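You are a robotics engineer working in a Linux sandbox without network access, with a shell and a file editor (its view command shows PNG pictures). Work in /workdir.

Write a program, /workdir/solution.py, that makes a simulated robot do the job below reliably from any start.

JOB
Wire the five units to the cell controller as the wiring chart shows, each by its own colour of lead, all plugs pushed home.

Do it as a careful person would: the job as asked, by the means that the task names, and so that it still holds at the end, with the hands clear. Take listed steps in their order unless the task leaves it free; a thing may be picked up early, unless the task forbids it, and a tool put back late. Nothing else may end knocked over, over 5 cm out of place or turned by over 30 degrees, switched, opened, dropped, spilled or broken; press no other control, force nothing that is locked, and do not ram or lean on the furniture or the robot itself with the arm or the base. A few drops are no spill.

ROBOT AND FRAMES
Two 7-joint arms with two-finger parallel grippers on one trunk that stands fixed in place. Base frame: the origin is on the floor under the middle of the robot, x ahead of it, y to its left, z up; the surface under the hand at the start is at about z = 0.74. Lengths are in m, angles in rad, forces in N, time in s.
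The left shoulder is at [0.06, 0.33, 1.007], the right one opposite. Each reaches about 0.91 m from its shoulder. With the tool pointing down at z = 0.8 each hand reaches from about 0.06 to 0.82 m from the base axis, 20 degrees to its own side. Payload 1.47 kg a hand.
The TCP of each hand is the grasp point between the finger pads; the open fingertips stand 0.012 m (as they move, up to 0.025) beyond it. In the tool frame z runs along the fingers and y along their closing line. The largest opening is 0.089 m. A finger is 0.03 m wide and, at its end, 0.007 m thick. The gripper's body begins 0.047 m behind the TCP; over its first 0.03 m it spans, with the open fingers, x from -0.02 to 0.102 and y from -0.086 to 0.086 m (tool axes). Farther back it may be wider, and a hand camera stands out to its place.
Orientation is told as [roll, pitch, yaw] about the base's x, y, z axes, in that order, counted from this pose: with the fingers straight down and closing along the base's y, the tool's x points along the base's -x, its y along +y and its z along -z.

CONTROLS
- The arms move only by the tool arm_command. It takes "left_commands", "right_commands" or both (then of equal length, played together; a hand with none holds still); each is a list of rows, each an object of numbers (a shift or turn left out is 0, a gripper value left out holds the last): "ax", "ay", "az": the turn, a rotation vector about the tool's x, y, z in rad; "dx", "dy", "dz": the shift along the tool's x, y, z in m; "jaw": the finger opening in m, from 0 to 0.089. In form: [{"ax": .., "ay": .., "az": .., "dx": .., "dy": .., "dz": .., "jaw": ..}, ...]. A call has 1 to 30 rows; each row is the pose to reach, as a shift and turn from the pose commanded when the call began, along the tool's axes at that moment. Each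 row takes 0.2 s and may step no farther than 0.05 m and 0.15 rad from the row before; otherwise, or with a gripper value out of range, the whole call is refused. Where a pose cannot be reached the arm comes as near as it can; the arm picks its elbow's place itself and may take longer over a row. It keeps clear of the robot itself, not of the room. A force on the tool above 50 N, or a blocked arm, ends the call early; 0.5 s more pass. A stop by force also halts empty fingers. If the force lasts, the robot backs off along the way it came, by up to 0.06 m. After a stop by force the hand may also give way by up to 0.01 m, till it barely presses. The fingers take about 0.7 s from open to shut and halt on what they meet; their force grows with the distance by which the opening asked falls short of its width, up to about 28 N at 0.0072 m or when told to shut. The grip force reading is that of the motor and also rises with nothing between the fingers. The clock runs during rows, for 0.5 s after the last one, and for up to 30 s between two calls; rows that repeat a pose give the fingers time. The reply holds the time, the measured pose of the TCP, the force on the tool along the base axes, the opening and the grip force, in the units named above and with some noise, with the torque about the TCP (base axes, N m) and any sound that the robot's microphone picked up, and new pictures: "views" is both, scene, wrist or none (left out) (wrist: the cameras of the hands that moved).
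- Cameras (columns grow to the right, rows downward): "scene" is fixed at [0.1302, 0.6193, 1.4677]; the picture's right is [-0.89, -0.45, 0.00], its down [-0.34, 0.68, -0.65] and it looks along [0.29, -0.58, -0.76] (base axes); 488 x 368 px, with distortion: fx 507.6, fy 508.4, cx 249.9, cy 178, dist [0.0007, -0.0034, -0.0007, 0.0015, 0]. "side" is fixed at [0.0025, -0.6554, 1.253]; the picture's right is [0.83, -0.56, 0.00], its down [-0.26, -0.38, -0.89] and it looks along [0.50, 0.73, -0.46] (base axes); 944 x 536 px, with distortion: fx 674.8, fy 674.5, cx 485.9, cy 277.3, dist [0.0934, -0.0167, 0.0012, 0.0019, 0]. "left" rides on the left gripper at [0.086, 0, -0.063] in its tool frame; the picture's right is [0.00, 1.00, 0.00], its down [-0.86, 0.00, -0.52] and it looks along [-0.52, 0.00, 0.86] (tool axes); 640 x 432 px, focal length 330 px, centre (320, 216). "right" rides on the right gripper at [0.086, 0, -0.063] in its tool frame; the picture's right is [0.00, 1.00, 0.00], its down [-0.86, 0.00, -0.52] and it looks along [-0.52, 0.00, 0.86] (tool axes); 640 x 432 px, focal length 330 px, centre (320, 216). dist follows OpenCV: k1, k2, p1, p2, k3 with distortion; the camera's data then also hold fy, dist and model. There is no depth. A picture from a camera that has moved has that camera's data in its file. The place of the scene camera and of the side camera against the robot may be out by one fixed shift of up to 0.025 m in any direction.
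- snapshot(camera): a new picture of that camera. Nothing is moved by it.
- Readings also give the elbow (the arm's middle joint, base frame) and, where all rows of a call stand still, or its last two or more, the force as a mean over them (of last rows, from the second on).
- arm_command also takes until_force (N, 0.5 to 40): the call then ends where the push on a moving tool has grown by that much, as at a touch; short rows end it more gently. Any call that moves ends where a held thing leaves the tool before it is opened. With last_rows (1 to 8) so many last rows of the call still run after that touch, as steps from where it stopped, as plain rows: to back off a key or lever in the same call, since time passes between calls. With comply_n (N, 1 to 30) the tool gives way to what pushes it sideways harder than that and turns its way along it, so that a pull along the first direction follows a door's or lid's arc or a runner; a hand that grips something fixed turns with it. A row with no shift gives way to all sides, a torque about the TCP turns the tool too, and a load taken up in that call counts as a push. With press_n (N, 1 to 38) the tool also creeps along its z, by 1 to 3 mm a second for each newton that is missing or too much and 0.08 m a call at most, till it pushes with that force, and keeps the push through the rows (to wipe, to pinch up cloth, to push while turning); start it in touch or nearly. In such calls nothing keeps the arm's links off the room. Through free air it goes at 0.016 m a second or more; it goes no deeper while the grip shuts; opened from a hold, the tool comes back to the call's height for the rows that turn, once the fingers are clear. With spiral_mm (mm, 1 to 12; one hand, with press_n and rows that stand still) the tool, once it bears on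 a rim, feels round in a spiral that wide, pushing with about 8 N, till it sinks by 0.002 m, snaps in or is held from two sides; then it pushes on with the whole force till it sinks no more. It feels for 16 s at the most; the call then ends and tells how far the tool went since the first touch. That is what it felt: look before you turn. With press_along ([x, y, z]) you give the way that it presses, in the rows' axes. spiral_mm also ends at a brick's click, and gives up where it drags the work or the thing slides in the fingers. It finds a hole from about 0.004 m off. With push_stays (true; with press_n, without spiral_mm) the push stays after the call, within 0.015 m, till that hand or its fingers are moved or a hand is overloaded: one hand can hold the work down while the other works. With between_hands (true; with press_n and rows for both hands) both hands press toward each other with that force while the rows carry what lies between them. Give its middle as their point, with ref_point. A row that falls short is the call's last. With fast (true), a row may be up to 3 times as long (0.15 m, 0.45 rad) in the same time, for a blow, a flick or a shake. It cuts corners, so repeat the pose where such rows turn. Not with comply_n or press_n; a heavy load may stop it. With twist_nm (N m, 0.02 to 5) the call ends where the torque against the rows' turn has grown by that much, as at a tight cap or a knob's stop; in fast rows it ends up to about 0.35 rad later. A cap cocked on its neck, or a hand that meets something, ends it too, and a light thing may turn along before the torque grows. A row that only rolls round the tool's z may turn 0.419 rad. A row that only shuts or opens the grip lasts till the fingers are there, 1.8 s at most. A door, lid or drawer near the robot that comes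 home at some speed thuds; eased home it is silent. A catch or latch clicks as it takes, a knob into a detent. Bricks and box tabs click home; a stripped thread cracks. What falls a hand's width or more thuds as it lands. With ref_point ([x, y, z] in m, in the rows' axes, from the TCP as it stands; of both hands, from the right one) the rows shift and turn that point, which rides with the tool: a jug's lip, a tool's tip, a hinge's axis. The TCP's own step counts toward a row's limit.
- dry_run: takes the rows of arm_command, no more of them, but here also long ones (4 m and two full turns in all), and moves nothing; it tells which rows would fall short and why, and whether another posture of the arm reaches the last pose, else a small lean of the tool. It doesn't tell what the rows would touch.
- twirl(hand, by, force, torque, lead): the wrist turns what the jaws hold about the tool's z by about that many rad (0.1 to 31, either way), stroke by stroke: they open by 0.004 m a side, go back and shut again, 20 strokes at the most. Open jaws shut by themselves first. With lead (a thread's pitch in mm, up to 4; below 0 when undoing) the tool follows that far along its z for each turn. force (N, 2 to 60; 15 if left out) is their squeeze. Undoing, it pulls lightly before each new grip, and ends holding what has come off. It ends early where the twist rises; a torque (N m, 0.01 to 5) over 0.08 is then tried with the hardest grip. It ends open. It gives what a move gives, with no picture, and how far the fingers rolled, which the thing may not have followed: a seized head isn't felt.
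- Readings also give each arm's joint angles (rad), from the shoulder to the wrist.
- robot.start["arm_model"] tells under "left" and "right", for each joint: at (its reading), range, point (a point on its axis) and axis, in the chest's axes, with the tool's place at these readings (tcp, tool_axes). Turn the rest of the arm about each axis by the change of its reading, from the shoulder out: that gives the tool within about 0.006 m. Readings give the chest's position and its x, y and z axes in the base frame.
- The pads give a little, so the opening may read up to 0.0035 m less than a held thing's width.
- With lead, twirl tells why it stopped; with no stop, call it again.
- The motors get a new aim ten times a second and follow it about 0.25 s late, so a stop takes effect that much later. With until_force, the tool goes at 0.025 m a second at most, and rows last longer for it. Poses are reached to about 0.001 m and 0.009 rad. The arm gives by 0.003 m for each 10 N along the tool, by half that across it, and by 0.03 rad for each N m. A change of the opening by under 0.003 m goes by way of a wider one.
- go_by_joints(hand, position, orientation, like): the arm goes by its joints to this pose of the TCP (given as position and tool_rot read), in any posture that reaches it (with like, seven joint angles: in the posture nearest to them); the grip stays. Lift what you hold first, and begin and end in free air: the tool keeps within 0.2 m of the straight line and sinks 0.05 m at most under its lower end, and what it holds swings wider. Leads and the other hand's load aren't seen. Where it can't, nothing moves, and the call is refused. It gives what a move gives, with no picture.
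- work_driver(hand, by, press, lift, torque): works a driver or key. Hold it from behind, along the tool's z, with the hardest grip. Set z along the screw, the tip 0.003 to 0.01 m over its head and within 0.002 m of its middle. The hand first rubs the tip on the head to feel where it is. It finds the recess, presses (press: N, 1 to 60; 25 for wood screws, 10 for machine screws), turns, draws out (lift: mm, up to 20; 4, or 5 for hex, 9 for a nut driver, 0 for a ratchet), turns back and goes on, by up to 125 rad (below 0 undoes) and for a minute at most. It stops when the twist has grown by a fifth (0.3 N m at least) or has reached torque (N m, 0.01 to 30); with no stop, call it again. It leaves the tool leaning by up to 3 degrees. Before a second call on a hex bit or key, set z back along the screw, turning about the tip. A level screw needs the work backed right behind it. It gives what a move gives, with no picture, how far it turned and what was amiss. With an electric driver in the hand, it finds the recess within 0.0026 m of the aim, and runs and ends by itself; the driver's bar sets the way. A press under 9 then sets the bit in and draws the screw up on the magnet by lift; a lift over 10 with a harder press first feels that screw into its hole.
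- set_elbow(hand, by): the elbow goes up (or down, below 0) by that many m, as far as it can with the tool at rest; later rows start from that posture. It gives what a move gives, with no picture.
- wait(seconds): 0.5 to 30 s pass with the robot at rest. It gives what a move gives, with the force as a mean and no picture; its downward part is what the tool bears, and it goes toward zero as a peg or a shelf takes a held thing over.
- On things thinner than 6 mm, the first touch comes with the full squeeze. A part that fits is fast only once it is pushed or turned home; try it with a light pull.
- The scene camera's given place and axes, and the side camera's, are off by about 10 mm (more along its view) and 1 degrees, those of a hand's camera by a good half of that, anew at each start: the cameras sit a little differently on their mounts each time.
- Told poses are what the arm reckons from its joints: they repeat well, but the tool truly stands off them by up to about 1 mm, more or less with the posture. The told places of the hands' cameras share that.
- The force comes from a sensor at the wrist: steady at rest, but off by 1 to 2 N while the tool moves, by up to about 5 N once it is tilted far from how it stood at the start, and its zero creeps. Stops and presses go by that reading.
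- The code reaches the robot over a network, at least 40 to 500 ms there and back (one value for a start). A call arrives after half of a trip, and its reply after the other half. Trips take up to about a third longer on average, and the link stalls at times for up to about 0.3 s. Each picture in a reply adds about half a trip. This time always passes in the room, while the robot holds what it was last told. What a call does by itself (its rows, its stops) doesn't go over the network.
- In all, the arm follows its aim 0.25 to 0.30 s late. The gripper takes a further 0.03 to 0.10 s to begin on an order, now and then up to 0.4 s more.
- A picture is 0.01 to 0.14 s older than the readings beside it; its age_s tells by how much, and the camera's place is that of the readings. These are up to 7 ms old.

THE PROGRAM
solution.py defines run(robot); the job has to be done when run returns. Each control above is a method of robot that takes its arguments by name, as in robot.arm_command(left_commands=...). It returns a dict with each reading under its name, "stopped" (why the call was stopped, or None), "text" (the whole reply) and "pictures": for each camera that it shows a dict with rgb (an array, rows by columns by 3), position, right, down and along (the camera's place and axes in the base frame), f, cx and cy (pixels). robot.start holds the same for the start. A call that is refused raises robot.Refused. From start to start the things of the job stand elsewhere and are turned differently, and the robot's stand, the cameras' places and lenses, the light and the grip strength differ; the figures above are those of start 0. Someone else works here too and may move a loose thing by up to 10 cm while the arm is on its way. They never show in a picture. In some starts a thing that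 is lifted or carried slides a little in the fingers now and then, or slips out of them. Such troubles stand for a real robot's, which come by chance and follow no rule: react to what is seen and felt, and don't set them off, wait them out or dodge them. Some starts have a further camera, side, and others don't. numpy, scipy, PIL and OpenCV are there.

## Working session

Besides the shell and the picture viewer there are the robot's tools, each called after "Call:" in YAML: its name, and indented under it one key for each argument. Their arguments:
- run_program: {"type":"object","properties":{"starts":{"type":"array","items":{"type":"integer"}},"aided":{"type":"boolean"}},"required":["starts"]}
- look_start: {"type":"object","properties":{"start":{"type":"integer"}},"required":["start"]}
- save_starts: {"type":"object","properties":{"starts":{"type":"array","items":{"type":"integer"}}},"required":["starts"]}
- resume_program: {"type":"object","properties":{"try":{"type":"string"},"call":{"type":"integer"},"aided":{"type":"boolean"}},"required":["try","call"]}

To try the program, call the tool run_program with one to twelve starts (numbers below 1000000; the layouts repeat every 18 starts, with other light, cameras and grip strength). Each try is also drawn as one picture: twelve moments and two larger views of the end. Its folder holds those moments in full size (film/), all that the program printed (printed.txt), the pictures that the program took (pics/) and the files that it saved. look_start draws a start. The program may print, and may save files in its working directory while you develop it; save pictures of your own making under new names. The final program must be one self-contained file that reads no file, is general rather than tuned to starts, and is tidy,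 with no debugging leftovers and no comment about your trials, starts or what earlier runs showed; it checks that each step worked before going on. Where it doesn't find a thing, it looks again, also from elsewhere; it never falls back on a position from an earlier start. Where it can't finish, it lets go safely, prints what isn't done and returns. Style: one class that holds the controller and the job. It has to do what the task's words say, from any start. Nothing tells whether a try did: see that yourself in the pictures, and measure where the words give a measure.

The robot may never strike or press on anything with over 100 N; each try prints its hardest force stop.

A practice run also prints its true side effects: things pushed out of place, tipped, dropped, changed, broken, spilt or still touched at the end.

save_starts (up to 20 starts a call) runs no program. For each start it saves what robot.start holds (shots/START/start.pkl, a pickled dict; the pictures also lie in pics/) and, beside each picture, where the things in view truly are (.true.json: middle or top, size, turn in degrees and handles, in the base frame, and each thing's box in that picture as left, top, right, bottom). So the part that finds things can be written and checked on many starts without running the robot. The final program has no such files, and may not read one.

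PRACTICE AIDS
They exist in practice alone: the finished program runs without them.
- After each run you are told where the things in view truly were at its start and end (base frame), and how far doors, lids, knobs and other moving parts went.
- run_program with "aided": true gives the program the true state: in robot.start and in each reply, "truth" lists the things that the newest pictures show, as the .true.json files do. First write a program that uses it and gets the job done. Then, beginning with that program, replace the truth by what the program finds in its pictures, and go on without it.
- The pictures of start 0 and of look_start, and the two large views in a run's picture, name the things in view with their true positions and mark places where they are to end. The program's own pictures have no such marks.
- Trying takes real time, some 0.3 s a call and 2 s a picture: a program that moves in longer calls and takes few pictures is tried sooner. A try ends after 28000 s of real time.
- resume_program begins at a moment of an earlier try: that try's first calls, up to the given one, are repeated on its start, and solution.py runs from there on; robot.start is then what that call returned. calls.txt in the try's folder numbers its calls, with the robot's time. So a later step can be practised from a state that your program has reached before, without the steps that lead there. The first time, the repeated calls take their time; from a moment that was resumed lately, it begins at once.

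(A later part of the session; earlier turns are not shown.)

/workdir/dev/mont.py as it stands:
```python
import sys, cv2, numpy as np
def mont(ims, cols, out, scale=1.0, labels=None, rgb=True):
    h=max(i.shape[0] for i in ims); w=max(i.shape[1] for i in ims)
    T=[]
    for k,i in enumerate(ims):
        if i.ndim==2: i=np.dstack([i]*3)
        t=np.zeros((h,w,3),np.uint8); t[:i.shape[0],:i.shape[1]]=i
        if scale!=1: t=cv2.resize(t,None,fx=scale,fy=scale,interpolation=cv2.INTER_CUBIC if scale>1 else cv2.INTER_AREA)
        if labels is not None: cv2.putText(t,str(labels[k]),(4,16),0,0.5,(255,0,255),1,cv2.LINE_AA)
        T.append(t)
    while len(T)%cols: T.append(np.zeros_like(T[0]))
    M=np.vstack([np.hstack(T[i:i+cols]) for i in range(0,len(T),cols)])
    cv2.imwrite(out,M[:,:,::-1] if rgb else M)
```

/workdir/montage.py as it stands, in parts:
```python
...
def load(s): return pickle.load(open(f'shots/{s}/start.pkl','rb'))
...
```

Call:
run_program:
  starts: [0,1,4,8,10,15]
  aided: true

```text
start 0: the program ran to its end; ended at 17 s after 6 calls; force stops 0; side effects: none; picture: runs/004_start0/film.png
truly, at the start (base frame, m): blue lead middle [0.223, 0.045, 0.743]; blue plug middle [0.217, 0.261, 0.747], turned 1.0 degrees; blue plug middle [0.228, -0.171, 0.747], turned -179.0 degrees; yellow lead middle [0.285, -0.031, 0.743]; yellow plug middle [0.286, 0.184, 0.747], turned 0.0 degrees; yellow plug middle [0.284, -0.245, 0.747], turned -180.0 degrees; green lead middle [0.326, 0.099, 0.743]; green plug middle [0.343, 0.313, 0.747], turned -6.0 degrees; green plug middle [0.335, -0.115, 0.747], turned -170.0 degrees; red lead middle [0.367, -0.017, 0.743]; red plug middle [0.356, 0.197, 0.747], turned 3.0 degrees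; red plug middle [0.377, -0.232, 0.747], turned -177.0 degrees; white lead middle [0.399, 0.079, 0.743]; white plug middle [0.379, 0.293, 0.747], turned 5.0 degrees; white plug middle [0.419, -0.134, 0.747], turned -175.0 degrees; wiring chart middle [0.715, -0.02, 0.873], turned -91.0 degrees
truly, at the end (base frame, m): blue lead middle [0.223, 0.045, 0.743]; blue plug middle [0.217, 0.261, 0.747], turned 1.0 degrees; blue plug middle [0.228, -0.171, 0.747], turned -179.0 degrees; yellow lead middle [0.285, -0.031, 0.743]; yellow plug middle [0.286, 0.184, 0.747], turned 0.0 degrees; yellow plug middle [0.284, -0.245, 0.747], turned -180.0 degrees; green lead middle [0.326, 0.099, 0.743]; green plug middle [0.343, 0.313, 0.747], turned -6.0 degrees; green plug middle [0.335, -0.115, 0.747], turned -170.0 degrees; red lead middle [0.367, -0.017, 0.743]; red plug middle [0.356, 0.197, 0.747], turned 3.0 degrees; red plug middle [0.377, -0.232, 0.747], turned -177.0 degrees; white lead middle [0.399, 0.079, 0.743]; white plug middle [0.379, 0.293, 0.747], turned 5.0 degrees; white plug middle [0.419, -0.134, 0.747], turned -175.0 degrees; wiring chart middle [0.715, -0.02, 0.873], turned -91.0 degrees
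plugs t 2.0 left [0.3601, 0.2002, 0.9996] [-0.002, 0.25, 0.002] err [ 0.1  0.2 -0.4 -2.   0.   2. ] F [0.1, 0.2, 0.0] w 0.0888 0.1 J [0.661, -0.321, -0.278, 2.232, 0.012, 1.449, -2.735] stop None
plugs t 2.0 right [0.3597, -0.2008, 0.9997] [-0.004, 0.251, 0.001] err [-0.3 -0.8 -0.3 -4.   1.   1. ] F [0.6, 0.0, 0.0] w 0.0888 0.0 J [0.979, -0.367, -0.55, 2.229, -0.075, 1.457, -2.646] stop None
chart t 5.0 left [0.4, 0.13, 1.0502] [0.0, -0.602, 0.0] err [ 0.   0.   0.2  0.  -2.   0. ] F [0.3, -0.2, -0.2] w 0.0888 0.1 J [0.574, -0.649, 0.098, 2.569, -0.433, 0.777, -2.232] stop None
chart t 5.0 right [0.4001, -0.1306, 1.0499] [-0.004, -0.601, 0.0] err [ 0.1 -0.6 -0.1 -4.  -1.   0. ] F [0.0, -0.1, -0.1] w 0.0888 0.0 J [0.831, -0.644, -0.113, 2.55, -0.62, 0.855, -2.091] stop None
over t 7.4 left [0.3297, 0.2, 1.0] [-0.001, -0.199, -0.006] err [-0.3  0.   0.  -1.   1.  -6. ] F [0.1, -0.1, 0.0] w 0.0888 0.1 J [0.67, -0.787, -0.122, 2.637, -0.215, 1.127, -2.494] stop None
over t 7.4 right [0.3298, -0.2005, 0.9993] [0.0, -0.199, 0.002] err [-0.2 -0.5 -0.7  0.   1.   2. ] F [0.1, -0.2, -0.1] w 0.0888 0.1 J [0.894, -0.819, -0.295, 2.628, -0.368, 1.171, -2.351] stop None
yaw+ t 10.1 left [0.3602, 0.1502, 0.9196] [0.004, -0.253, 0.597] err [ 0.2  0.2 -0.4  4.  -3.  -3. ] F [0.4, -0.3, 0.1] w 0.0888 0.1 J [0.52, -0.408, 0.141, 2.613, -0.243, 0.873, -1.742] stop None
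yaw+ t 10.1 right [0.36, -0.1502, 0.9194] [0.002, -0.251, -0.6] err [ 0.  -0.2 -0.6  2.  -1.   0. ] F [0.1, -0.2, 0.1] w 0.0888 0.0 J [0.778, -0.408, -0.11, 2.609, -0.365, 0.897, -1.641] stop None
yaw- t 13.5 left [0.3603, 0.1502, 0.9198] [0.007, -0.251, -0.503] err [ 0.3  0.2 -0.2  7.  -1.  -3. ] F [0.4, -0.2, -0.2] w 0.0888 0.2 J [0.794, -0.55, -0.257, 2.752, -0.243, 0.686, -2.916] stop None
yaw- t 13.5 right [0.3603, -0.1503, 0.9197] [0.004, -0.25, 0.499] err [ 0.3 -0.3 -0.3  4.   0.  -1. ] F [0.2, 0.0, 0.2] w 0.0888 0.1 J [1.021, -0.595, -0.492, 2.738, -0.429, 0.73, -2.779] stop None
near t 16.1 left [0.3799, 0.1503, 0.88] [-0.003, -0.351, -0.005] err [-0.1  0.3  0.  -3.  -1.  -5. ] F [0.3, -0.4, -0.1] w 0.0888 0.0 J [0.555, -0.386, 0.002, 2.796, -0.408, 0.461, -2.248] stop None
near t 16.1 right [0.3803, -0.1506, 0.8793] [0.0, -0.347, 0.002] err [ 0.3 -0.6 -0.7  0.   3.   2. ] F [0.3, -0.1, 0.1] w 0.0888 0.0 J [0.805, -0.387, -0.264, 2.777, -0.592, 0.51, -2.112] stop None

start 1: the program ran to its end; ended at 14 s after 6 calls; force stops 0; side effects: none; picture: runs/004_start1/film.png
truly, at the start (base frame, m): blue lead middle [0.238, 0.017, 0.743]; blue plug middle [0.242, 0.234, 0.747], turned -1.0 degrees; blue plug middle [0.234, -0.199, 0.747], turned 179.0 degrees; yellow lead middle [0.263, -0.052, 0.743]; yellow plug middle [0.271, 0.163, 0.747], turned -2.0 degrees; yellow plug middle [0.254, -0.266, 0.747], turned 178.0 degrees; green lead middle [0.34, 0.125, 0.743]; green plug middle [0.361, 0.339, 0.747], turned -6.0 degrees; green plug middle [0.318, -0.088, 0.747], turned 174.0 degrees; red lead middle [0.361, -0.041, 0.743]; red plug middle [0.365, 0.173, 0.747], turned -1.0 degrees; red plug middle [0.358, -0.256, 0.747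], turned 179.0 degrees; white lead middle [0.423, -0.064, 0.743]; white plug middle [0.404, 0.15, 0.747], turned 5.0 degrees; white plug middle [0.441, -0.278, 0.747], turned -175.0 degrees; wiring chart middle [0.707, -0.018, 0.873], turned -82.0 degrees
truly, at the end (base frame, m): blue lead middle [0.238, 0.017, 0.743]; blue plug middle [0.242, 0.234, 0.747], turned -1.0 degrees; blue plug middle [0.234, -0.199, 0.747], turned 179.0 degrees; yellow lead middle [0.263, -0.052, 0.743]; yellow plug middle [0.271, 0.163, 0.747], turned -2.0 degrees; yellow plug middle [0.254, -0.266, 0.747], turned 178.0 degrees; green lead middle [0.34, 0.125, 0.743]; green plug middle [0.361, 0.339, 0.747], turned -6.0 degrees; green plug middle [0.318, -0.088, 0.747], turned 174.0 degrees; red lead middle [0.361, -0.041, 0.743]; red plug middle [0.365, 0.173, 0.747], turned -1.0 degrees; red plug middle [0.358, -0.256, 0.747], turned 179.0 degrees; white lead middle [0.423, -0.064, 0.743]; white plug middle [0.404, 0.15, 0.747], turned 5.0 degrees; white plug middle [0.441, -0.278, 0.747], turned -175.0 degrees; wiring chart middle [0.707, -0.018, 0.873], turned -82.0 degrees
plugs t 1.9 left [0.36, 0.1991, 0.9999] [-0.002, 0.248, -0.001] err [ 0.  -0.9 -0.1 -2.  -2.  -1. ] F [-0.2, 0.0, 0.1] w 0.0888 0.1 J [0.67, -0.323, -0.283, 2.232, 0.01, 1.447, -2.733] stop None
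plugs t 1.9 right [0.3603, -0.1997, 0.9999] [0.003, 0.251, 0.0] err [ 0.3  0.3 -0.1  3.   1.   0. ] F [0.2, -0.4, -0.6] w 0.0888 0.0 J [1.449, -0.555, -0.909, 2.22, -0.274, 1.499, -2.429] stop None
chart t 4.4 left [0.4004, 0.1302, 1.0499] [-0.002, -0.599, -0.002] err [ 0.4  0.2 -0.1 -2.   1.  -2. ] F [-0.3, -0.1, 0.1] w 0.0888 0.0 J [0.581, -0.648, 0.089, 2.567, -0.433, 0.778, -2.236] stop None
chart t 4.4 right [0.3999, -0.1295, 1.0502] [-0.002, -0.599, 0.0] err [-0.1  0.5  0.2 -2.   1.   0. ] F [0.1, -0.6, 1.4] w 0.0888 0.0 J [1.239, -0.703, -0.417, 2.517, -0.862, 1.023, -1.909] stop None
over t 6.3 left [0.33, 0.1999, 0.9998] [-0.002, -0.203, -0.005] err [ 0.  -0.1 -0.2 -2.  -3.  -5. ] F [-0.1, -0.2, -0.1] w 0.0888 0.0 J [0.672, -0.789, -0.126, 2.639, -0.218, 1.124, -2.492] stop None
over t 6.3 right [0.3293, -0.1998, 1.0002] [0.003, -0.197, 0.002] err [-0.7  0.2  0.2  3.   3.   2. ] F [0.2, -0.1, 0.5] w 0.0888 0.1 J [1.244, -0.934, -0.538, 2.602, -0.597, 1.304, -2.133] stop None
yaw+ t 8.4 left [0.36, 0.1498, 0.9198] [0.0, -0.251, 0.599] err [ 0.  -0.2 -0.2  0.  -1.  -1. ] F [0.0, -0.1, 0.0] w 0.0888 0.0 J [0.525, -0.412, 0.136, 2.615, -0.241, 0.869, -1.74] stop None
yaw+ t 8.4 right [0.3597, -0.1498, 0.9198] [0.0, -0.248, -0.598] err [-0.3  0.2 -0.2  0.   2.   2. ] F [0.3, 0.0, 0.5] w 0.0888 0.1 J [1.199, -0.461, -0.503, 2.59, -0.56, 0.979, -1.487] stop None
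yaw- t 11.4 left [0.3604, 0.1495, 0.9202] [0.0, -0.25, -0.497] err [ 0.4 -0.5  0.2  0.   0.   3. ] F [-0.3, 0.1, 0.0] w 0.0888 0.1 J [0.798, -0.548, -0.262, 2.749, -0.237, 0.688, -2.916] stop None
yaw- t 11.4 right [0.36, -0.1496, 0.9197] [0.003, -0.251, 0.496] err [ 0.   0.4 -0.3  3.  -1.  -4. ] F [-0.1, -0.2, 0.5] w 0.0888 0.1 J [1.363, -0.745, -0.805, 2.709, -0.745, 0.866, -2.534] stop None
near t 13.5 left [0.3801, 0.1494, 0.8795] [0.002, -0.348, 0.002] err [ 0.1 -0.6 -0.5  2.   2.   2. ] F [-0.1, 0.0, 0.1] w 0.0888 0.1 J [0.557, -0.379, 0.007, 2.787, -0.41, 0.471, -2.234] stop None
near t 13.5 right [0.3802, -0.1498, 0.8796] [-0.001, -0.347, 0.002] err [ 0.2  0.2 -0.4 -1.   3.   2. ] F [-0.1, -0.2, 0.5] w 0.0888 0.1 J [1.227, -0.466, -0.686, 2.742, -0.862, 0.639, -1.913] stop None

start 4: the program ran to its end; ended at 16 s after 6 calls; force stops 0; side effects: none; picture: runs/004_start4/film.png
truly, at the start (base frame, m): blue lead middle [0.324, -0.003, 0.743]; blue plug middle [0.331, 0.214, 0.747], turned -2.0 degrees; blue plug middle [0.317, -0.219, 0.747], turned 178.0 degrees; yellow lead middle [0.364, -0.012, 0.743]; yellow plug middle [0.368, 0.203, 0.747], turned -1.0 degrees; yellow plug middle [0.36, -0.226, 0.747], turned 179.0 degrees; green lead middle [0.53, 0.087, 0.743]; green plug middle [0.522, 0.302, 0.747], turned 2.0 degrees; green plug middle [0.539, -0.127, 0.747], turned -178.0 degrees; red lead middle [0.486, -0.132, 0.743]; red plug middle [0.419, 0.072, 0.747], turned 23.0 degrees; red plug middle [0.53, -0.342, 0.747], turned -170.0 degrees; white lead middle [0.488, -0.018, 0.743]; white plug middle [0.439, 0.191, 0.747], turned 14.0 degrees; white plug middle [0.542, -0.226, 0.747], turned -166.0 degrees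; wiring chart middle [0.822, 0.072, 0.873], turned -86.0 degrees
truly, at the end (base frame, m): blue lead middle [0.324, -0.003, 0.743]; blue plug middle [0.331, 0.214, 0.747], turned -2.0 degrees; blue plug middle [0.317, -0.219, 0.747], turned 178.0 degrees; yellow lead middle [0.364, -0.012, 0.743]; yellow plug middle [0.368, 0.203, 0.747], turned -1.0 degrees; yellow plug middle [0.36, -0.226, 0.747], turned 179.0 degrees; green lead middle [0.53, 0.087, 0.743]; green plug middle [0.522, 0.302, 0.747], turned 2.0 degrees; green plug middle [0.539, -0.127, 0.747], turned -178.0 degrees; red lead middle [0.486, -0.132, 0.743]; red plug middle [0.419, 0.072, 0.747], turned 23.0 degrees; red plug middle [0.53, -0.342, 0.747], turned -170.0 degrees; white lead middle [0.488, -0.018, 0.743]; white plug middle [0.439, 0.191, 0.747], turned 14.0 degrees; white plug middle [0.542, -0.226, 0.747], turned -166.0 degrees; wiring chart middle [0.822, 0.072, 0.873], turned -86.0 degrees
plugs t 1.9 left [0.36, 0.1995, 1.0002] [0.003, 0.25, 0.0] err [ 0.  -0.5  0.2  3.   0.   0. ] F [0.3, 0.2, 0.8] w 0.0888 0.1 J [1.203, -0.429, -0.728, 2.225, -0.155, 1.468, -2.557] stop None
plugs t 1.9 right [0.36, -0.2005, 0.9999] [-0.002, 0.25, 0.002] err [ 0.  -0.5 -0.1 -2.   0.   2. ] F [-0.3, 0.2, 0.2] w 0.0888 0.0 J [1.147, -0.414, -0.688, 2.229, -0.134, 1.463, -2.583] stop None
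chart t 4.9 left [0.4001, 0.1297, 1.0497] [0.002, -0.604, 0.0] err [ 0.1 -0.3 -0.3  2.  -4.   0. ] F [-1.6, -1.2, -2.3] w 0.0888 0.1 J [1.037, -0.663, -0.271, 2.536, -0.752, 0.929, -1.988] stop None
chart t 4.9 right [0.4004, -0.1301, 1.0501] [-0.005, -0.602, 0.004] err [ 0.4 -0.1  0.1 -5.  -2.   4. ] F [0.4, 0.3, -0.7] w 0.0888 0.2 J [0.991, -0.656, -0.237, 2.538, -0.723, 0.913, -2.016] stop None
over t 7.2 left [0.3297, 0.1993, 1.0004] [0.002, -0.202, -0.004] err [-0.3 -0.7  0.4  2.  -2.  -4. ] F [-0.2, -0.3, -0.7] w 0.0888 0.1 J [1.066, -0.862, -0.415, 2.615, -0.483, 1.227, -2.243] stop None
over t 7.2 right [0.3294, -0.2004, 0.9999] [0.002, -0.199, 0.002] err [-0.6 -0.4 -0.1  2.   1.   2. ] F [0.4, 0.3, -0.1] w 0.0888 0.0 J [1.026, -0.853, -0.393, 2.62, -0.456, 1.213, -2.269] stop None
yaw+ t 9.7 left [0.3597, 0.1495, 0.9196] [0.002, -0.252, 0.601] err [-0.3 -0.5 -0.4  2.  -2.   1. ] F [-0.5, -0.4, -1.0] w 0.0888 0.1 J [0.983, -0.421, -0.3, 2.599, -0.459, 0.932, -1.566] stop None
yaw+ t 9.7 right [0.3597, -0.1506, 0.9196] [0.0, -0.251, -0.599] err [-0.3 -0.6 -0.4  0.  -1.   1. ] F [-0.1, 0.2, 0.1] w 0.0888 0.0 J [0.934, -0.421, -0.258, 2.604, -0.44, 0.922, -1.585] stop None
yaw- t 13.0 left [0.3604, 0.1502, 0.9197] [0.0, -0.25, -0.501] err [ 0.4  0.2 -0.3  0.   0.  -1. ] F [-0.3, -0.2, -0.9] w 0.0888 0.0 J [1.178, -0.648, -0.641, 2.726, -0.576, 0.778, -2.669] stop None
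yaw- t 13.0 right [0.3595, -0.1504, 0.9199] [-0.001, -0.249, 0.501] err [-0.5 -0.4 -0.1 -1.   1.   1. ] F [0.1, 0.0, -0.2] w 0.0888 0.1 J [1.145, -0.637, -0.607, 2.73, -0.546, 0.77, -2.69] stop None
near t 15.5 left [0.3799, 0.1499, 0.8801] [-0.002, -0.349, -0.003] err [-0.1 -0.1  0.1 -2.   1.  -3. ] F [-0.7, -0.6, -1.3] w 0.0888 0.0 J [0.991, -0.414, -0.456, 2.765, -0.714, 0.557, -2.023] stop None
near t 15.5 right [0.3797, -0.1502, 0.8798] [0.002, -0.353, 0.0] err [-0.3 -0.2 -0.2  2.  -3.   0. ] F [0.1, 0.0, -0.1] w 0.0888 0.0 J [0.949, -0.408, -0.412, 2.77, -0.696, 0.545, -2.033] stop None

start 8: the program ran to its end; ended at 13 s after 6 calls; force stops 0; side effects: none; picture: runs/004_start8/film.png
truly, at the start (base frame, m): blue lead middle [0.232, 0.096, 0.743]; blue plug middle [0.248, 0.312, 0.747], turned -4.0 degrees; blue plug middle [0.216, -0.12, 0.747], turned 176.0 degrees; yellow lead middle [0.346, 0.084, 0.745]; yellow plug middle [0.395, 0.294, 0.747], turned -13.0 degrees; yellow plug middle [0.283, -0.12, 0.747], turned 159.0 degrees; green lead middle [0.313, -0.01, 0.743]; green plug middle [0.32, 0.202, 0.747], turned -8.0 degrees; green plug middle [0.302, -0.222, 0.747], turned 169.0 degrees; red lead middle [0.425, -0.148, 0.743]; red plug middle [0.439, 0.066, 0.747], turned -4.0 degrees; red plug middle [0.41, -0.362, 0.747], turned 176.0 degrees; white lead middle [0.391, -0.033, 0.743]; white plug middle [0.389, 0.182, 0.747], turned 1.0 degrees; white plug middle [0.393, -0.248, 0.747], turned -179.0 degrees; wiring chart middle [0.706, 0.026, 0.873], turned -87.0 degrees
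truly, at the end (base frame, m): blue lead middle [0.232, 0.096, 0.743]; blue plug middle [0.248, 0.312, 0.747], turned -4.0 degrees; blue plug middle [0.216, -0.12, 0.747], turned 176.0 degrees; yellow lead middle [0.346, 0.084, 0.745]; yellow plug middle [0.395, 0.294, 0.747], turned -13.0 degrees; yellow plug middle [0.283, -0.12, 0.747], turned 159.0 degrees; green lead middle [0.313, -0.01, 0.743]; green plug middle [0.32, 0.202, 0.747], turned -8.0 degrees; green plug middle [0.302, -0.222, 0.747], turned 169.0 degrees; red lead middle [0.425, -0.148, 0.743]; red plug middle [0.439, 0.066, 0.747], turned -4.0 degrees; red plug middle [0.41, -0.362, 0.747], turned 176.0 degrees; white lead middle [0.391, -0.033, 0.743]; white plug middle [0.389, 0.182, 0.747], turned 1.0 degrees; white plug middle [0.393, -0.248, 0.747], turned -179.0 degrees; wiring chart middle [0.706, 0.026, 0.873], turned -87.0 degrees
plugs t 1.8 left [0.3596, 0.1998, 1.0001] [0.0, 0.253, -0.002] err [-0.4 -0.2  0.1  0.   3.  -2. ] F [-0.1, -0.3, 1.0] w 0.0888 0.0 J [1.011, -0.374, -0.576, 2.227, -0.082, 1.457, -2.635] stop None
plugs t 1.8 right [0.3596, -0.2, 0.9997] [0.002, 0.251, 0.002] err [-0.4  0.  -0.3  2.   1.   2. ] F [0.2, -0.1, 0.1] w 0.0888 0.0 J [1.353, -0.499, -0.843, 2.225, -0.222, 1.482, -2.487] stop None
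chart t 4.3 left [0.4, 0.1299, 1.0503] [-0.002, -0.598, -0.002] err [ 0.  -0.1  0.3 -2.   2.  -2. ] F [1.3, 0.5, -2.5] w 0.0888 0.1 J [0.86, -0.648, -0.138, 2.548, -0.634, 0.862, -2.084] stop None
chart t 4.3 right [0.3997, -0.1306, 1.0496] [-0.005, -0.598, 0.005] err [-0.3 -0.6 -0.4 -5.   2.   5. ] F [-0.6, -0.2, -0.2] w 0.0888 0.0 J [1.157, -0.688, -0.361, 2.525, -0.817, 0.986, -1.948] stop None
over t 6.1 left [0.3298, 0.1993, 1.0003] [-0.002, -0.201, 0.0] err [-0.2 -0.7  0.3 -2.  -1.   0. ] F [0.3, 0.2, -1.1] w 0.0888 0.1 J [0.916, -0.824, -0.311, 2.625, -0.38, 1.178, -2.335] stop None
over t 6.1 right [0.3298, -0.1998, 1.0] [0.002, -0.204, 0.0] err [-0.2  0.2  0.   2.  -4.   0. ] F [-0.3, 0.0, -0.1] w 0.0888 0.0 J [1.178, -0.908, -0.494, 2.609, -0.559, 1.271, -2.169] stop None
yaw+ t 8.2 left [0.3597, 0.1498, 0.9191] [0.002, -0.253, 0.602] err [-0.3 -0.2 -0.9  2.  -3.   2. ] F [1.1, 0.1, -1.2] w 0.0888 0.0 J [0.805, -0.407, -0.131, 2.606, -0.379, 0.904, -1.625] stop None
yaw+ t 8.2 right [0.36, -0.1504, 0.9196] [0.0, -0.253, -0.602] err [ 0.  -0.4 -0.4  0.  -3.  -2. ] F [-0.4, -0.3, 0.1] w 0.0888 0.1 J [1.117, -0.445, -0.428, 2.595, -0.525, 0.96, -1.511] stop None
yaw- t 11.0 left [0.3598, 0.1499, 0.9203] [0.004, -0.248, -0.498] err [-0.2 -0.1  0.3  4.   2.   2. ] F [-0.1, 0.4, -0.7] w 0.0888 0.0 J [1.038, -0.599, -0.501, 2.737, -0.449, 0.738, -2.756] stop None
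yaw- t 11.0 right [0.3602, -0.1508, 0.9195] [0.0, -0.249, 0.505] err [ 0.2 -0.8 -0.5  0.   1.   5. ] F [-0.2, -0.2, -0.2] w 0.0888 0.0 J [1.285, -0.702, -0.738, 2.717, -0.674, 0.829, -2.597] stop None
near t 13.0 left [0.38, 0.1494, 0.8799] [0.002, -0.349, -0.003] err [ 0.  -0.6 -0.1  2.   1.  -3. ] F [0.7, 0.3, -1.4] w 0.0888 0.0 J [0.826, -0.389, -0.281, 2.773, -0.607, 0.518, -2.098] stop None
near t 13.0 right [0.3795, -0.1502, 0.8801] [0.0, -0.347, -0.003] err [-0.5 -0.2  0.1  0.   3.  -3. ] F [-0.3, -0.3, 0.1] w 0.0888 0.1 J [1.124, -0.442, -0.588, 2.752, -0.796, 0.604, -1.958] stop None

start 10: the program ran to its end; ended at 16 s after 6 calls; force stops 0; side effects: none; picture: runs/004_start10/film.png
truly, at the start (base frame, m): blue lead middle [0.372, 0.113, 0.743]; blue plug middle [0.392, 0.328, 0.747], turned -5.0 degrees; blue plug middle [0.352, -0.103, 0.747], turned 175.0 degrees; yellow lead middle [0.41, -0.129, 0.743]; yellow plug middle [0.366, 0.082, 0.747], turned 12.0 degrees; yellow plug middle [0.453, -0.339, 0.747], turned -168.0 degrees; green lead middle [0.506, 0.116, 0.744]; green plug middle [0.495, 0.331, 0.747], turned 3.0 degrees; green plug middle [0.514, -0.098, 0.75], turned -179.0 degrees; red lead middle [0.534, 0.01, 0.743]; red plug middle [0.532, 0.225, 0.747], turned 0.0 degrees; red plug middle [0.535, -0.205, 0.747], turned 179.0 degrees; white lead middle [0.499, -0.07, 0.743]; white plug middle [0.478, 0.144, 0.747], turned 5.0 degrees; white plug middle [0.519, -0.284, 0.747], turned -175.0 degrees
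truly, at the end (base frame, m): blue lead middle [0.372, 0.113, 0.743]; blue plug middle [0.392, 0.328, 0.747], turned -5.0 degrees; blue plug middle [0.352, -0.103, 0.747], turned 175.0 degrees; yellow lead middle [0.41, -0.129, 0.743]; yellow plug middle [0.366, 0.082, 0.747], turned 12.0 degrees; yellow plug middle [0.453, -0.339, 0.747], turned -168.0 degrees; green lead middle [0.506, 0.116, 0.744]; green plug middle [0.495, 0.331, 0.747], turned 3.0 degrees; green plug middle [0.514, -0.098, 0.75], turned -179.0 degrees; red lead middle [0.534, 0.01, 0.743]; red plug middle [0.532, 0.225, 0.747], turned 0.0 degrees; red plug middle [0.535, -0.205, 0.747], turned 179.0 degrees; white lead middle [0.499, -0.07, 0.743]; white plug middle [0.478, 0.144, 0.747], turned 5.0 degrees; white plug middle [0.519, -0.284, 0.747], turned -175.0 degrees
plugs t 2.1 left [0.3594, 0.1996, 1.0] [0.002, 0.251, -0.004] err [-0.6 -0.4  0.   2.   1.  -4. ] F [0.2, 0.3, 0.2] w 0.0887 0.1 J [1.03, -0.379, -0.59, 2.229, -0.091, 1.457, -2.628] stop None
plugs t 2.1 right [0.36, -0.1996, 0.9999] [0.0, 0.248, 0.0] err [ 0.   0.4 -0.1  0.  -2.   0. ] F [0.4, 0.2, 0.1] w 0.0887 0.0 J [0.983, -0.37, -0.552, 2.232, -0.077, 1.452, -2.641] stop None
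chart t 5.1 left [0.3998, 0.1299, 1.0498] [0.0, -0.6, 0.001] err [-0.2 -0.1 -0.2  0.   0.   1. ] F [-0.6, -0.1, 0.2] w 0.0887 0.0 J [0.899, -0.649, -0.166, 2.546, -0.663, 0.876, -2.056] stop None
chart t 5.1 right [0.4002, -0.1295, 1.0502] [0.002, -0.6, 0.002] err [0.2 0.5 0.2 2.  0.  2. ] F [-0.3, 0.0, 0.1] w 0.0887 0.0 J [0.838, -0.646, -0.12, 2.55, -0.621, 0.853, -2.093] stop None
over t 7.4 left [0.3294, 0.2, 1.0005] [-0.003, -0.197, 0.0] err [-0.6  0.   0.5 -3.   3.   0. ] F [-0.2, 0.3, 0.3] w 0.0887 0.0 J [0.951, -0.831, -0.339, 2.621, -0.401, 1.19, -2.316] stop None
over t 7.4 right [0.3294, -0.1999, 1.0] [0.003, -0.202, 0.0] err [-0.6  0.1  0.   3.  -2.   0. ] F [0.0, 0.0, 0.3] w 0.0887 0.1 J [0.897, -0.824, -0.297, 2.63, -0.37, 1.171, -2.346] stop None
yaw+ t 9.9 left [0.3598, 0.1497, 0.9199] [0.002, -0.253, 0.596] err [-0.2 -0.3 -0.1  2.  -3.  -4. ] F [-0.5, -0.1, 0.2] w 0.0887 0.1 J [0.846, -0.412, -0.171, 2.606, -0.398, 0.909, -1.618] stop None
yaw+ t 9.9 right [0.3603, -0.1497, 0.9196] [-0.002, -0.255, -0.597] err [ 0.3  0.3 -0.4 -2.  -5.   3. ] F [-0.1, -0.3, -0.2] w 0.0887 0.1 J [0.785, -0.407, -0.112, 2.606, -0.37, 0.901, -1.639] stop None
yaw- t 13.2 left [0.3602, 0.1499, 0.92] [0.005, -0.25, -0.499] err [ 0.2 -0.1  0.   5.   0.   1. ] F [0.2, 0.1, 0.0] w 0.0887 0.1 J [1.049, -0.6, -0.513, 2.737, -0.463, 0.738, -2.749] stop None
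yaw- t 13.2 right [0.3599, -0.1497, 0.9195] [0.0, -0.25, 0.502] err [-0.1  0.3 -0.5  0.   0.   2. ] F [0.1, -0.2, 0.0] w 0.0887 0.2 J [1.028, -0.595, -0.494, 2.738, -0.436, 0.731, -2.772] stop None
near t 15.7 left [0.3798, 0.1497, 0.8792] [-0.002, -0.349, 0.0] err [-0.2 -0.3 -0.8 -2.   1.   0. ] F [-0.4, 0.0, -0.1] w 0.0887 0.1 J [0.838, -0.391, -0.297, 2.775, -0.616, 0.517, -2.089] stop None
near t 15.7 right [0.3799, -0.1501, 0.8797] [0.0, -0.353, 0.001] err [-0.1 -0.1 -0.3  0.  -3.   1. ] F [0.0, 0.1, 0.0] w 0.0887 0.0 J [0.81, -0.391, -0.267, 2.777, -0.602, 0.511, -2.101] stop None

start 15: the program ran to its end; ended at 13 s after 6 calls; force stops 0; side effects: none; picture: runs/004_start15/film.png
truly, at the start (base frame, m): blue lead middle [0.236, 0.075, 0.743]; blue plug middle [0.24, 0.291, 0.747], turned -1.0 degrees; blue plug middle [0.231, -0.142, 0.747], turned 179.0 degrees; yellow lead middle [0.29, 0.036, 0.743]; yellow plug middle [0.297, 0.251, 0.747], turned -1.0 degrees; yellow plug middle [0.286, -0.179, 0.747], turned 178.0 degrees; green lead middle [0.325, 0.203, 0.743]; green plug middle [0.332, 0.417, 0.747], turned -3.0 degrees; green plug middle [0.342, -0.011, 0.747], turned -170.0 degrees; red lead middle [0.425, 0.181, 0.743]; red plug middle [0.435, 0.396, 0.747], turned -3.0 degrees; red plug middle [0.414, -0.033, 0.747], turned 177.0 degrees; white lead middle [0.374, 0.016, 0.743]; white plug middle [0.407, 0.228, 0.747], turned -9.0 degrees; white plug middle [0.341, -0.196, 0.747], turned 171.0 degrees; wiring chart middle [0.756, 0.103, 0.873], turned -94.0 degrees
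truly, at the end (base frame, m): blue lead middle [0.236, 0.075, 0.743]; blue plug middle [0.24, 0.291, 0.747], turned -1.0 degrees; blue plug middle [0.231, -0.142, 0.747], turned 179.0 degrees; yellow lead middle [0.29, 0.036, 0.743]; yellow plug middle [0.297, 0.251, 0.747], turned -1.0 degrees; yellow plug middle [0.286, -0.179, 0.747], turned 178.0 degrees; green lead middle [0.325, 0.203, 0.743]; green plug middle [0.332, 0.417, 0.747], turned -3.0 degrees; green plug middle [0.342, -0.011, 0.747], turned -170.0 degrees; red lead middle [0.425, 0.181, 0.743]; red plug middle [0.435, 0.396, 0.747], turned -3.0 degrees; red plug middle [0.414, -0.033, 0.747], turned 177.0 degrees; white lead middle [0.374, 0.016, 0.743]; white plug middle [0.407, 0.228, 0.747], turned -9.0 degrees; white plug middle [0.341, -0.196, 0.747], turned 171.0 degrees; wiring chart middle [0.756, 0.103, 0.873], turned -94.0 degrees
plugs t 2.2 left [0.3595, 0.1998, 0.9994] [-0.002, 0.25, -0.002] err [-0.5 -0.2 -0.6 -2.   0.  -2. ] F [-0.3, -0.1, 0.2] w 0.0887 0.1 J [-0.815, -0.592, 0.941, 2.203, 0.461, 1.593, 3.06] stop None
plugs t 2.2 right [0.3598, -0.2009, 1.0003] [-0.002, 0.246, 0.0] err [-0.2 -0.9  0.3 -2.  -4.   0. ] F [-0.3, 0.0, 0.4] w 0.0887 0.0 J [0.408, -0.312, -0.052, 2.232, 0.068, 1.452, -2.798] stop None
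chart t 4.7 left [0.4, 0.1304, 1.0496] [-0.002, -0.597, 0.003] err [ 0.   0.4 -0.4 -2.   3.   3. ] F [-0.3, 0.2, 0.1] w 0.0887 0.1 J [-0.642, -1.326, 0.915, 2.503, 0.981, 1.14, 2.988] stop None
chart t 4.7 right [0.4001, -0.1303, 1.0505] [-0.002, -0.6, -0.002] err [ 0.1 -0.3  0.5 -2.   0.  -2. ] F [0.1, -0.6, -0.8] w 0.0887 0.0 J [0.36, -0.677, 0.281, 2.578, -0.248, 0.74, -2.372] stop None
over t 6.6 left [0.3294, 0.1999, 1.0001] [0.0, -0.204, -0.001] err [-0.6 -0.1  0.1  0.  -4.  -1. ] F [-0.3, -0.1, 0.1] w 0.0887 0.0 J [-0.611, -1.213, 0.756, 2.583, 0.747, 1.436, 2.901] stop None
over t 6.6 right [0.3301, -0.2001, 1.0008] [0.002, -0.199, 0.004] err [ 0.1 -0.1  0.8  2.   1.   4. ] F [0.0, -0.1, -0.2] w 0.0887 0.1 J [0.475, -0.782, 0.033, 2.639, -0.079, 1.108, -2.616] stop None
yaw+ t 7.8 left [0.346, 0.1733, 0.9565] [0.006, -0.227, 0.321] err [ -14.    23.3   36.5    6.    23.  -279. ] F [-0.4, 0.1, 0.0] w 0.0887 0.0 J [-0.93, -1.634, 0.965, 2.541, 1.1, 1.726, 3.06] stop None
yaw+ t 7.8 right [0.3479, -0.1704, 0.9515] [0.0, -0.227, -0.359] err [-12.1 -20.4  31.5   0.   23.  241. ] F [0.1, 0.3, 0.0] w 0.0887 0.1 J [0.372, -0.595, 0.227, 2.656, -0.068, 0.934, -2.176] stop None
yaw- t 10.7 left [0.346, 0.1731, 0.9565] [-0.021, -0.243, -0.773] err [ -14.    23.1   36.5  -21.     7.  -273. ] F [-0.1, -0.2, 0.0] w 0.0887 0.0 J [-0.848, -1.319, 0.902, 2.615, 1.103, 1.592, 1.937] stop None
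yaw- t 10.7 right [0.3479, -0.1701, 0.9525] [0.017, -0.239, 0.735] err [-12.1 -20.1  32.5  17.   11.  235. ] F [0.7, -0.3, -0.4] w 0.0887 0.1 J [1.065, -0.773, -0.56, 2.712, -0.422, 0.915, -3.058] stop None
near t 12.8 left [0.3644, 0.167, 0.9167] [-0.014, -0.332, -0.274] err [ -15.6   17.    36.7  -14.    18.  -274. ] F [-0.3, -0.3, 0.2] w 0.0887 0.0 J [-0.803, -1.545, 1.082, 2.716, 1.333, 1.494, 2.452] stop None
near t 12.8 right [0.3666, -0.1652, 0.9115] [0.012, -0.332, 0.241] err [-13.4 -15.2  31.5  12.   18.  241. ] F [0.3, -0.5, -0.3] w 0.0887 0.0 J [0.934, -0.616, -0.445, 2.812, -0.571, 0.642, -2.443] stop None
```

```bash
cd /workdir; python3 - <<'E'
import pickle,sys,cv2
sys.path.insert(0,'dev')
from mont import *
S=pickle.load(open('runs/004_start4/shots.pkl','rb'))
print([(i,s['cam'],s['tag']) for i,s in enumerate(S)])
mont([S[i]['pic']['rgb'] for i in (0,1,2,4,7,9)],2,'tmp/a.png')
E
ls runs/004_start15; cat runs/004_start15/calls.txt
```

```text
[(0, 'right', 'plugs'), (1, 'left', 'plugs'), (2, 'right', 'chart'), (3, 'left', 'chart'), (4, 'right', 'over'), (5, 'left', 'over'), (6, 'right', 'yaw+'), (7, 'left', 'yaw+'), (8, 'right', 'yaw-'), (9, 'left', 'yaw-'), (10, 'right', 'near'), (11, 'left', 'near')]
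calls.txt
film
film.png
pics
printed.txt
shots.pkl
solution.py
1 2.2 s arm_command
2 4.7 s arm_command
3 6.6 s arm_command
4 7.8 s arm_command
5 10.7 s arm_command
6 12.8 s arm_command
```

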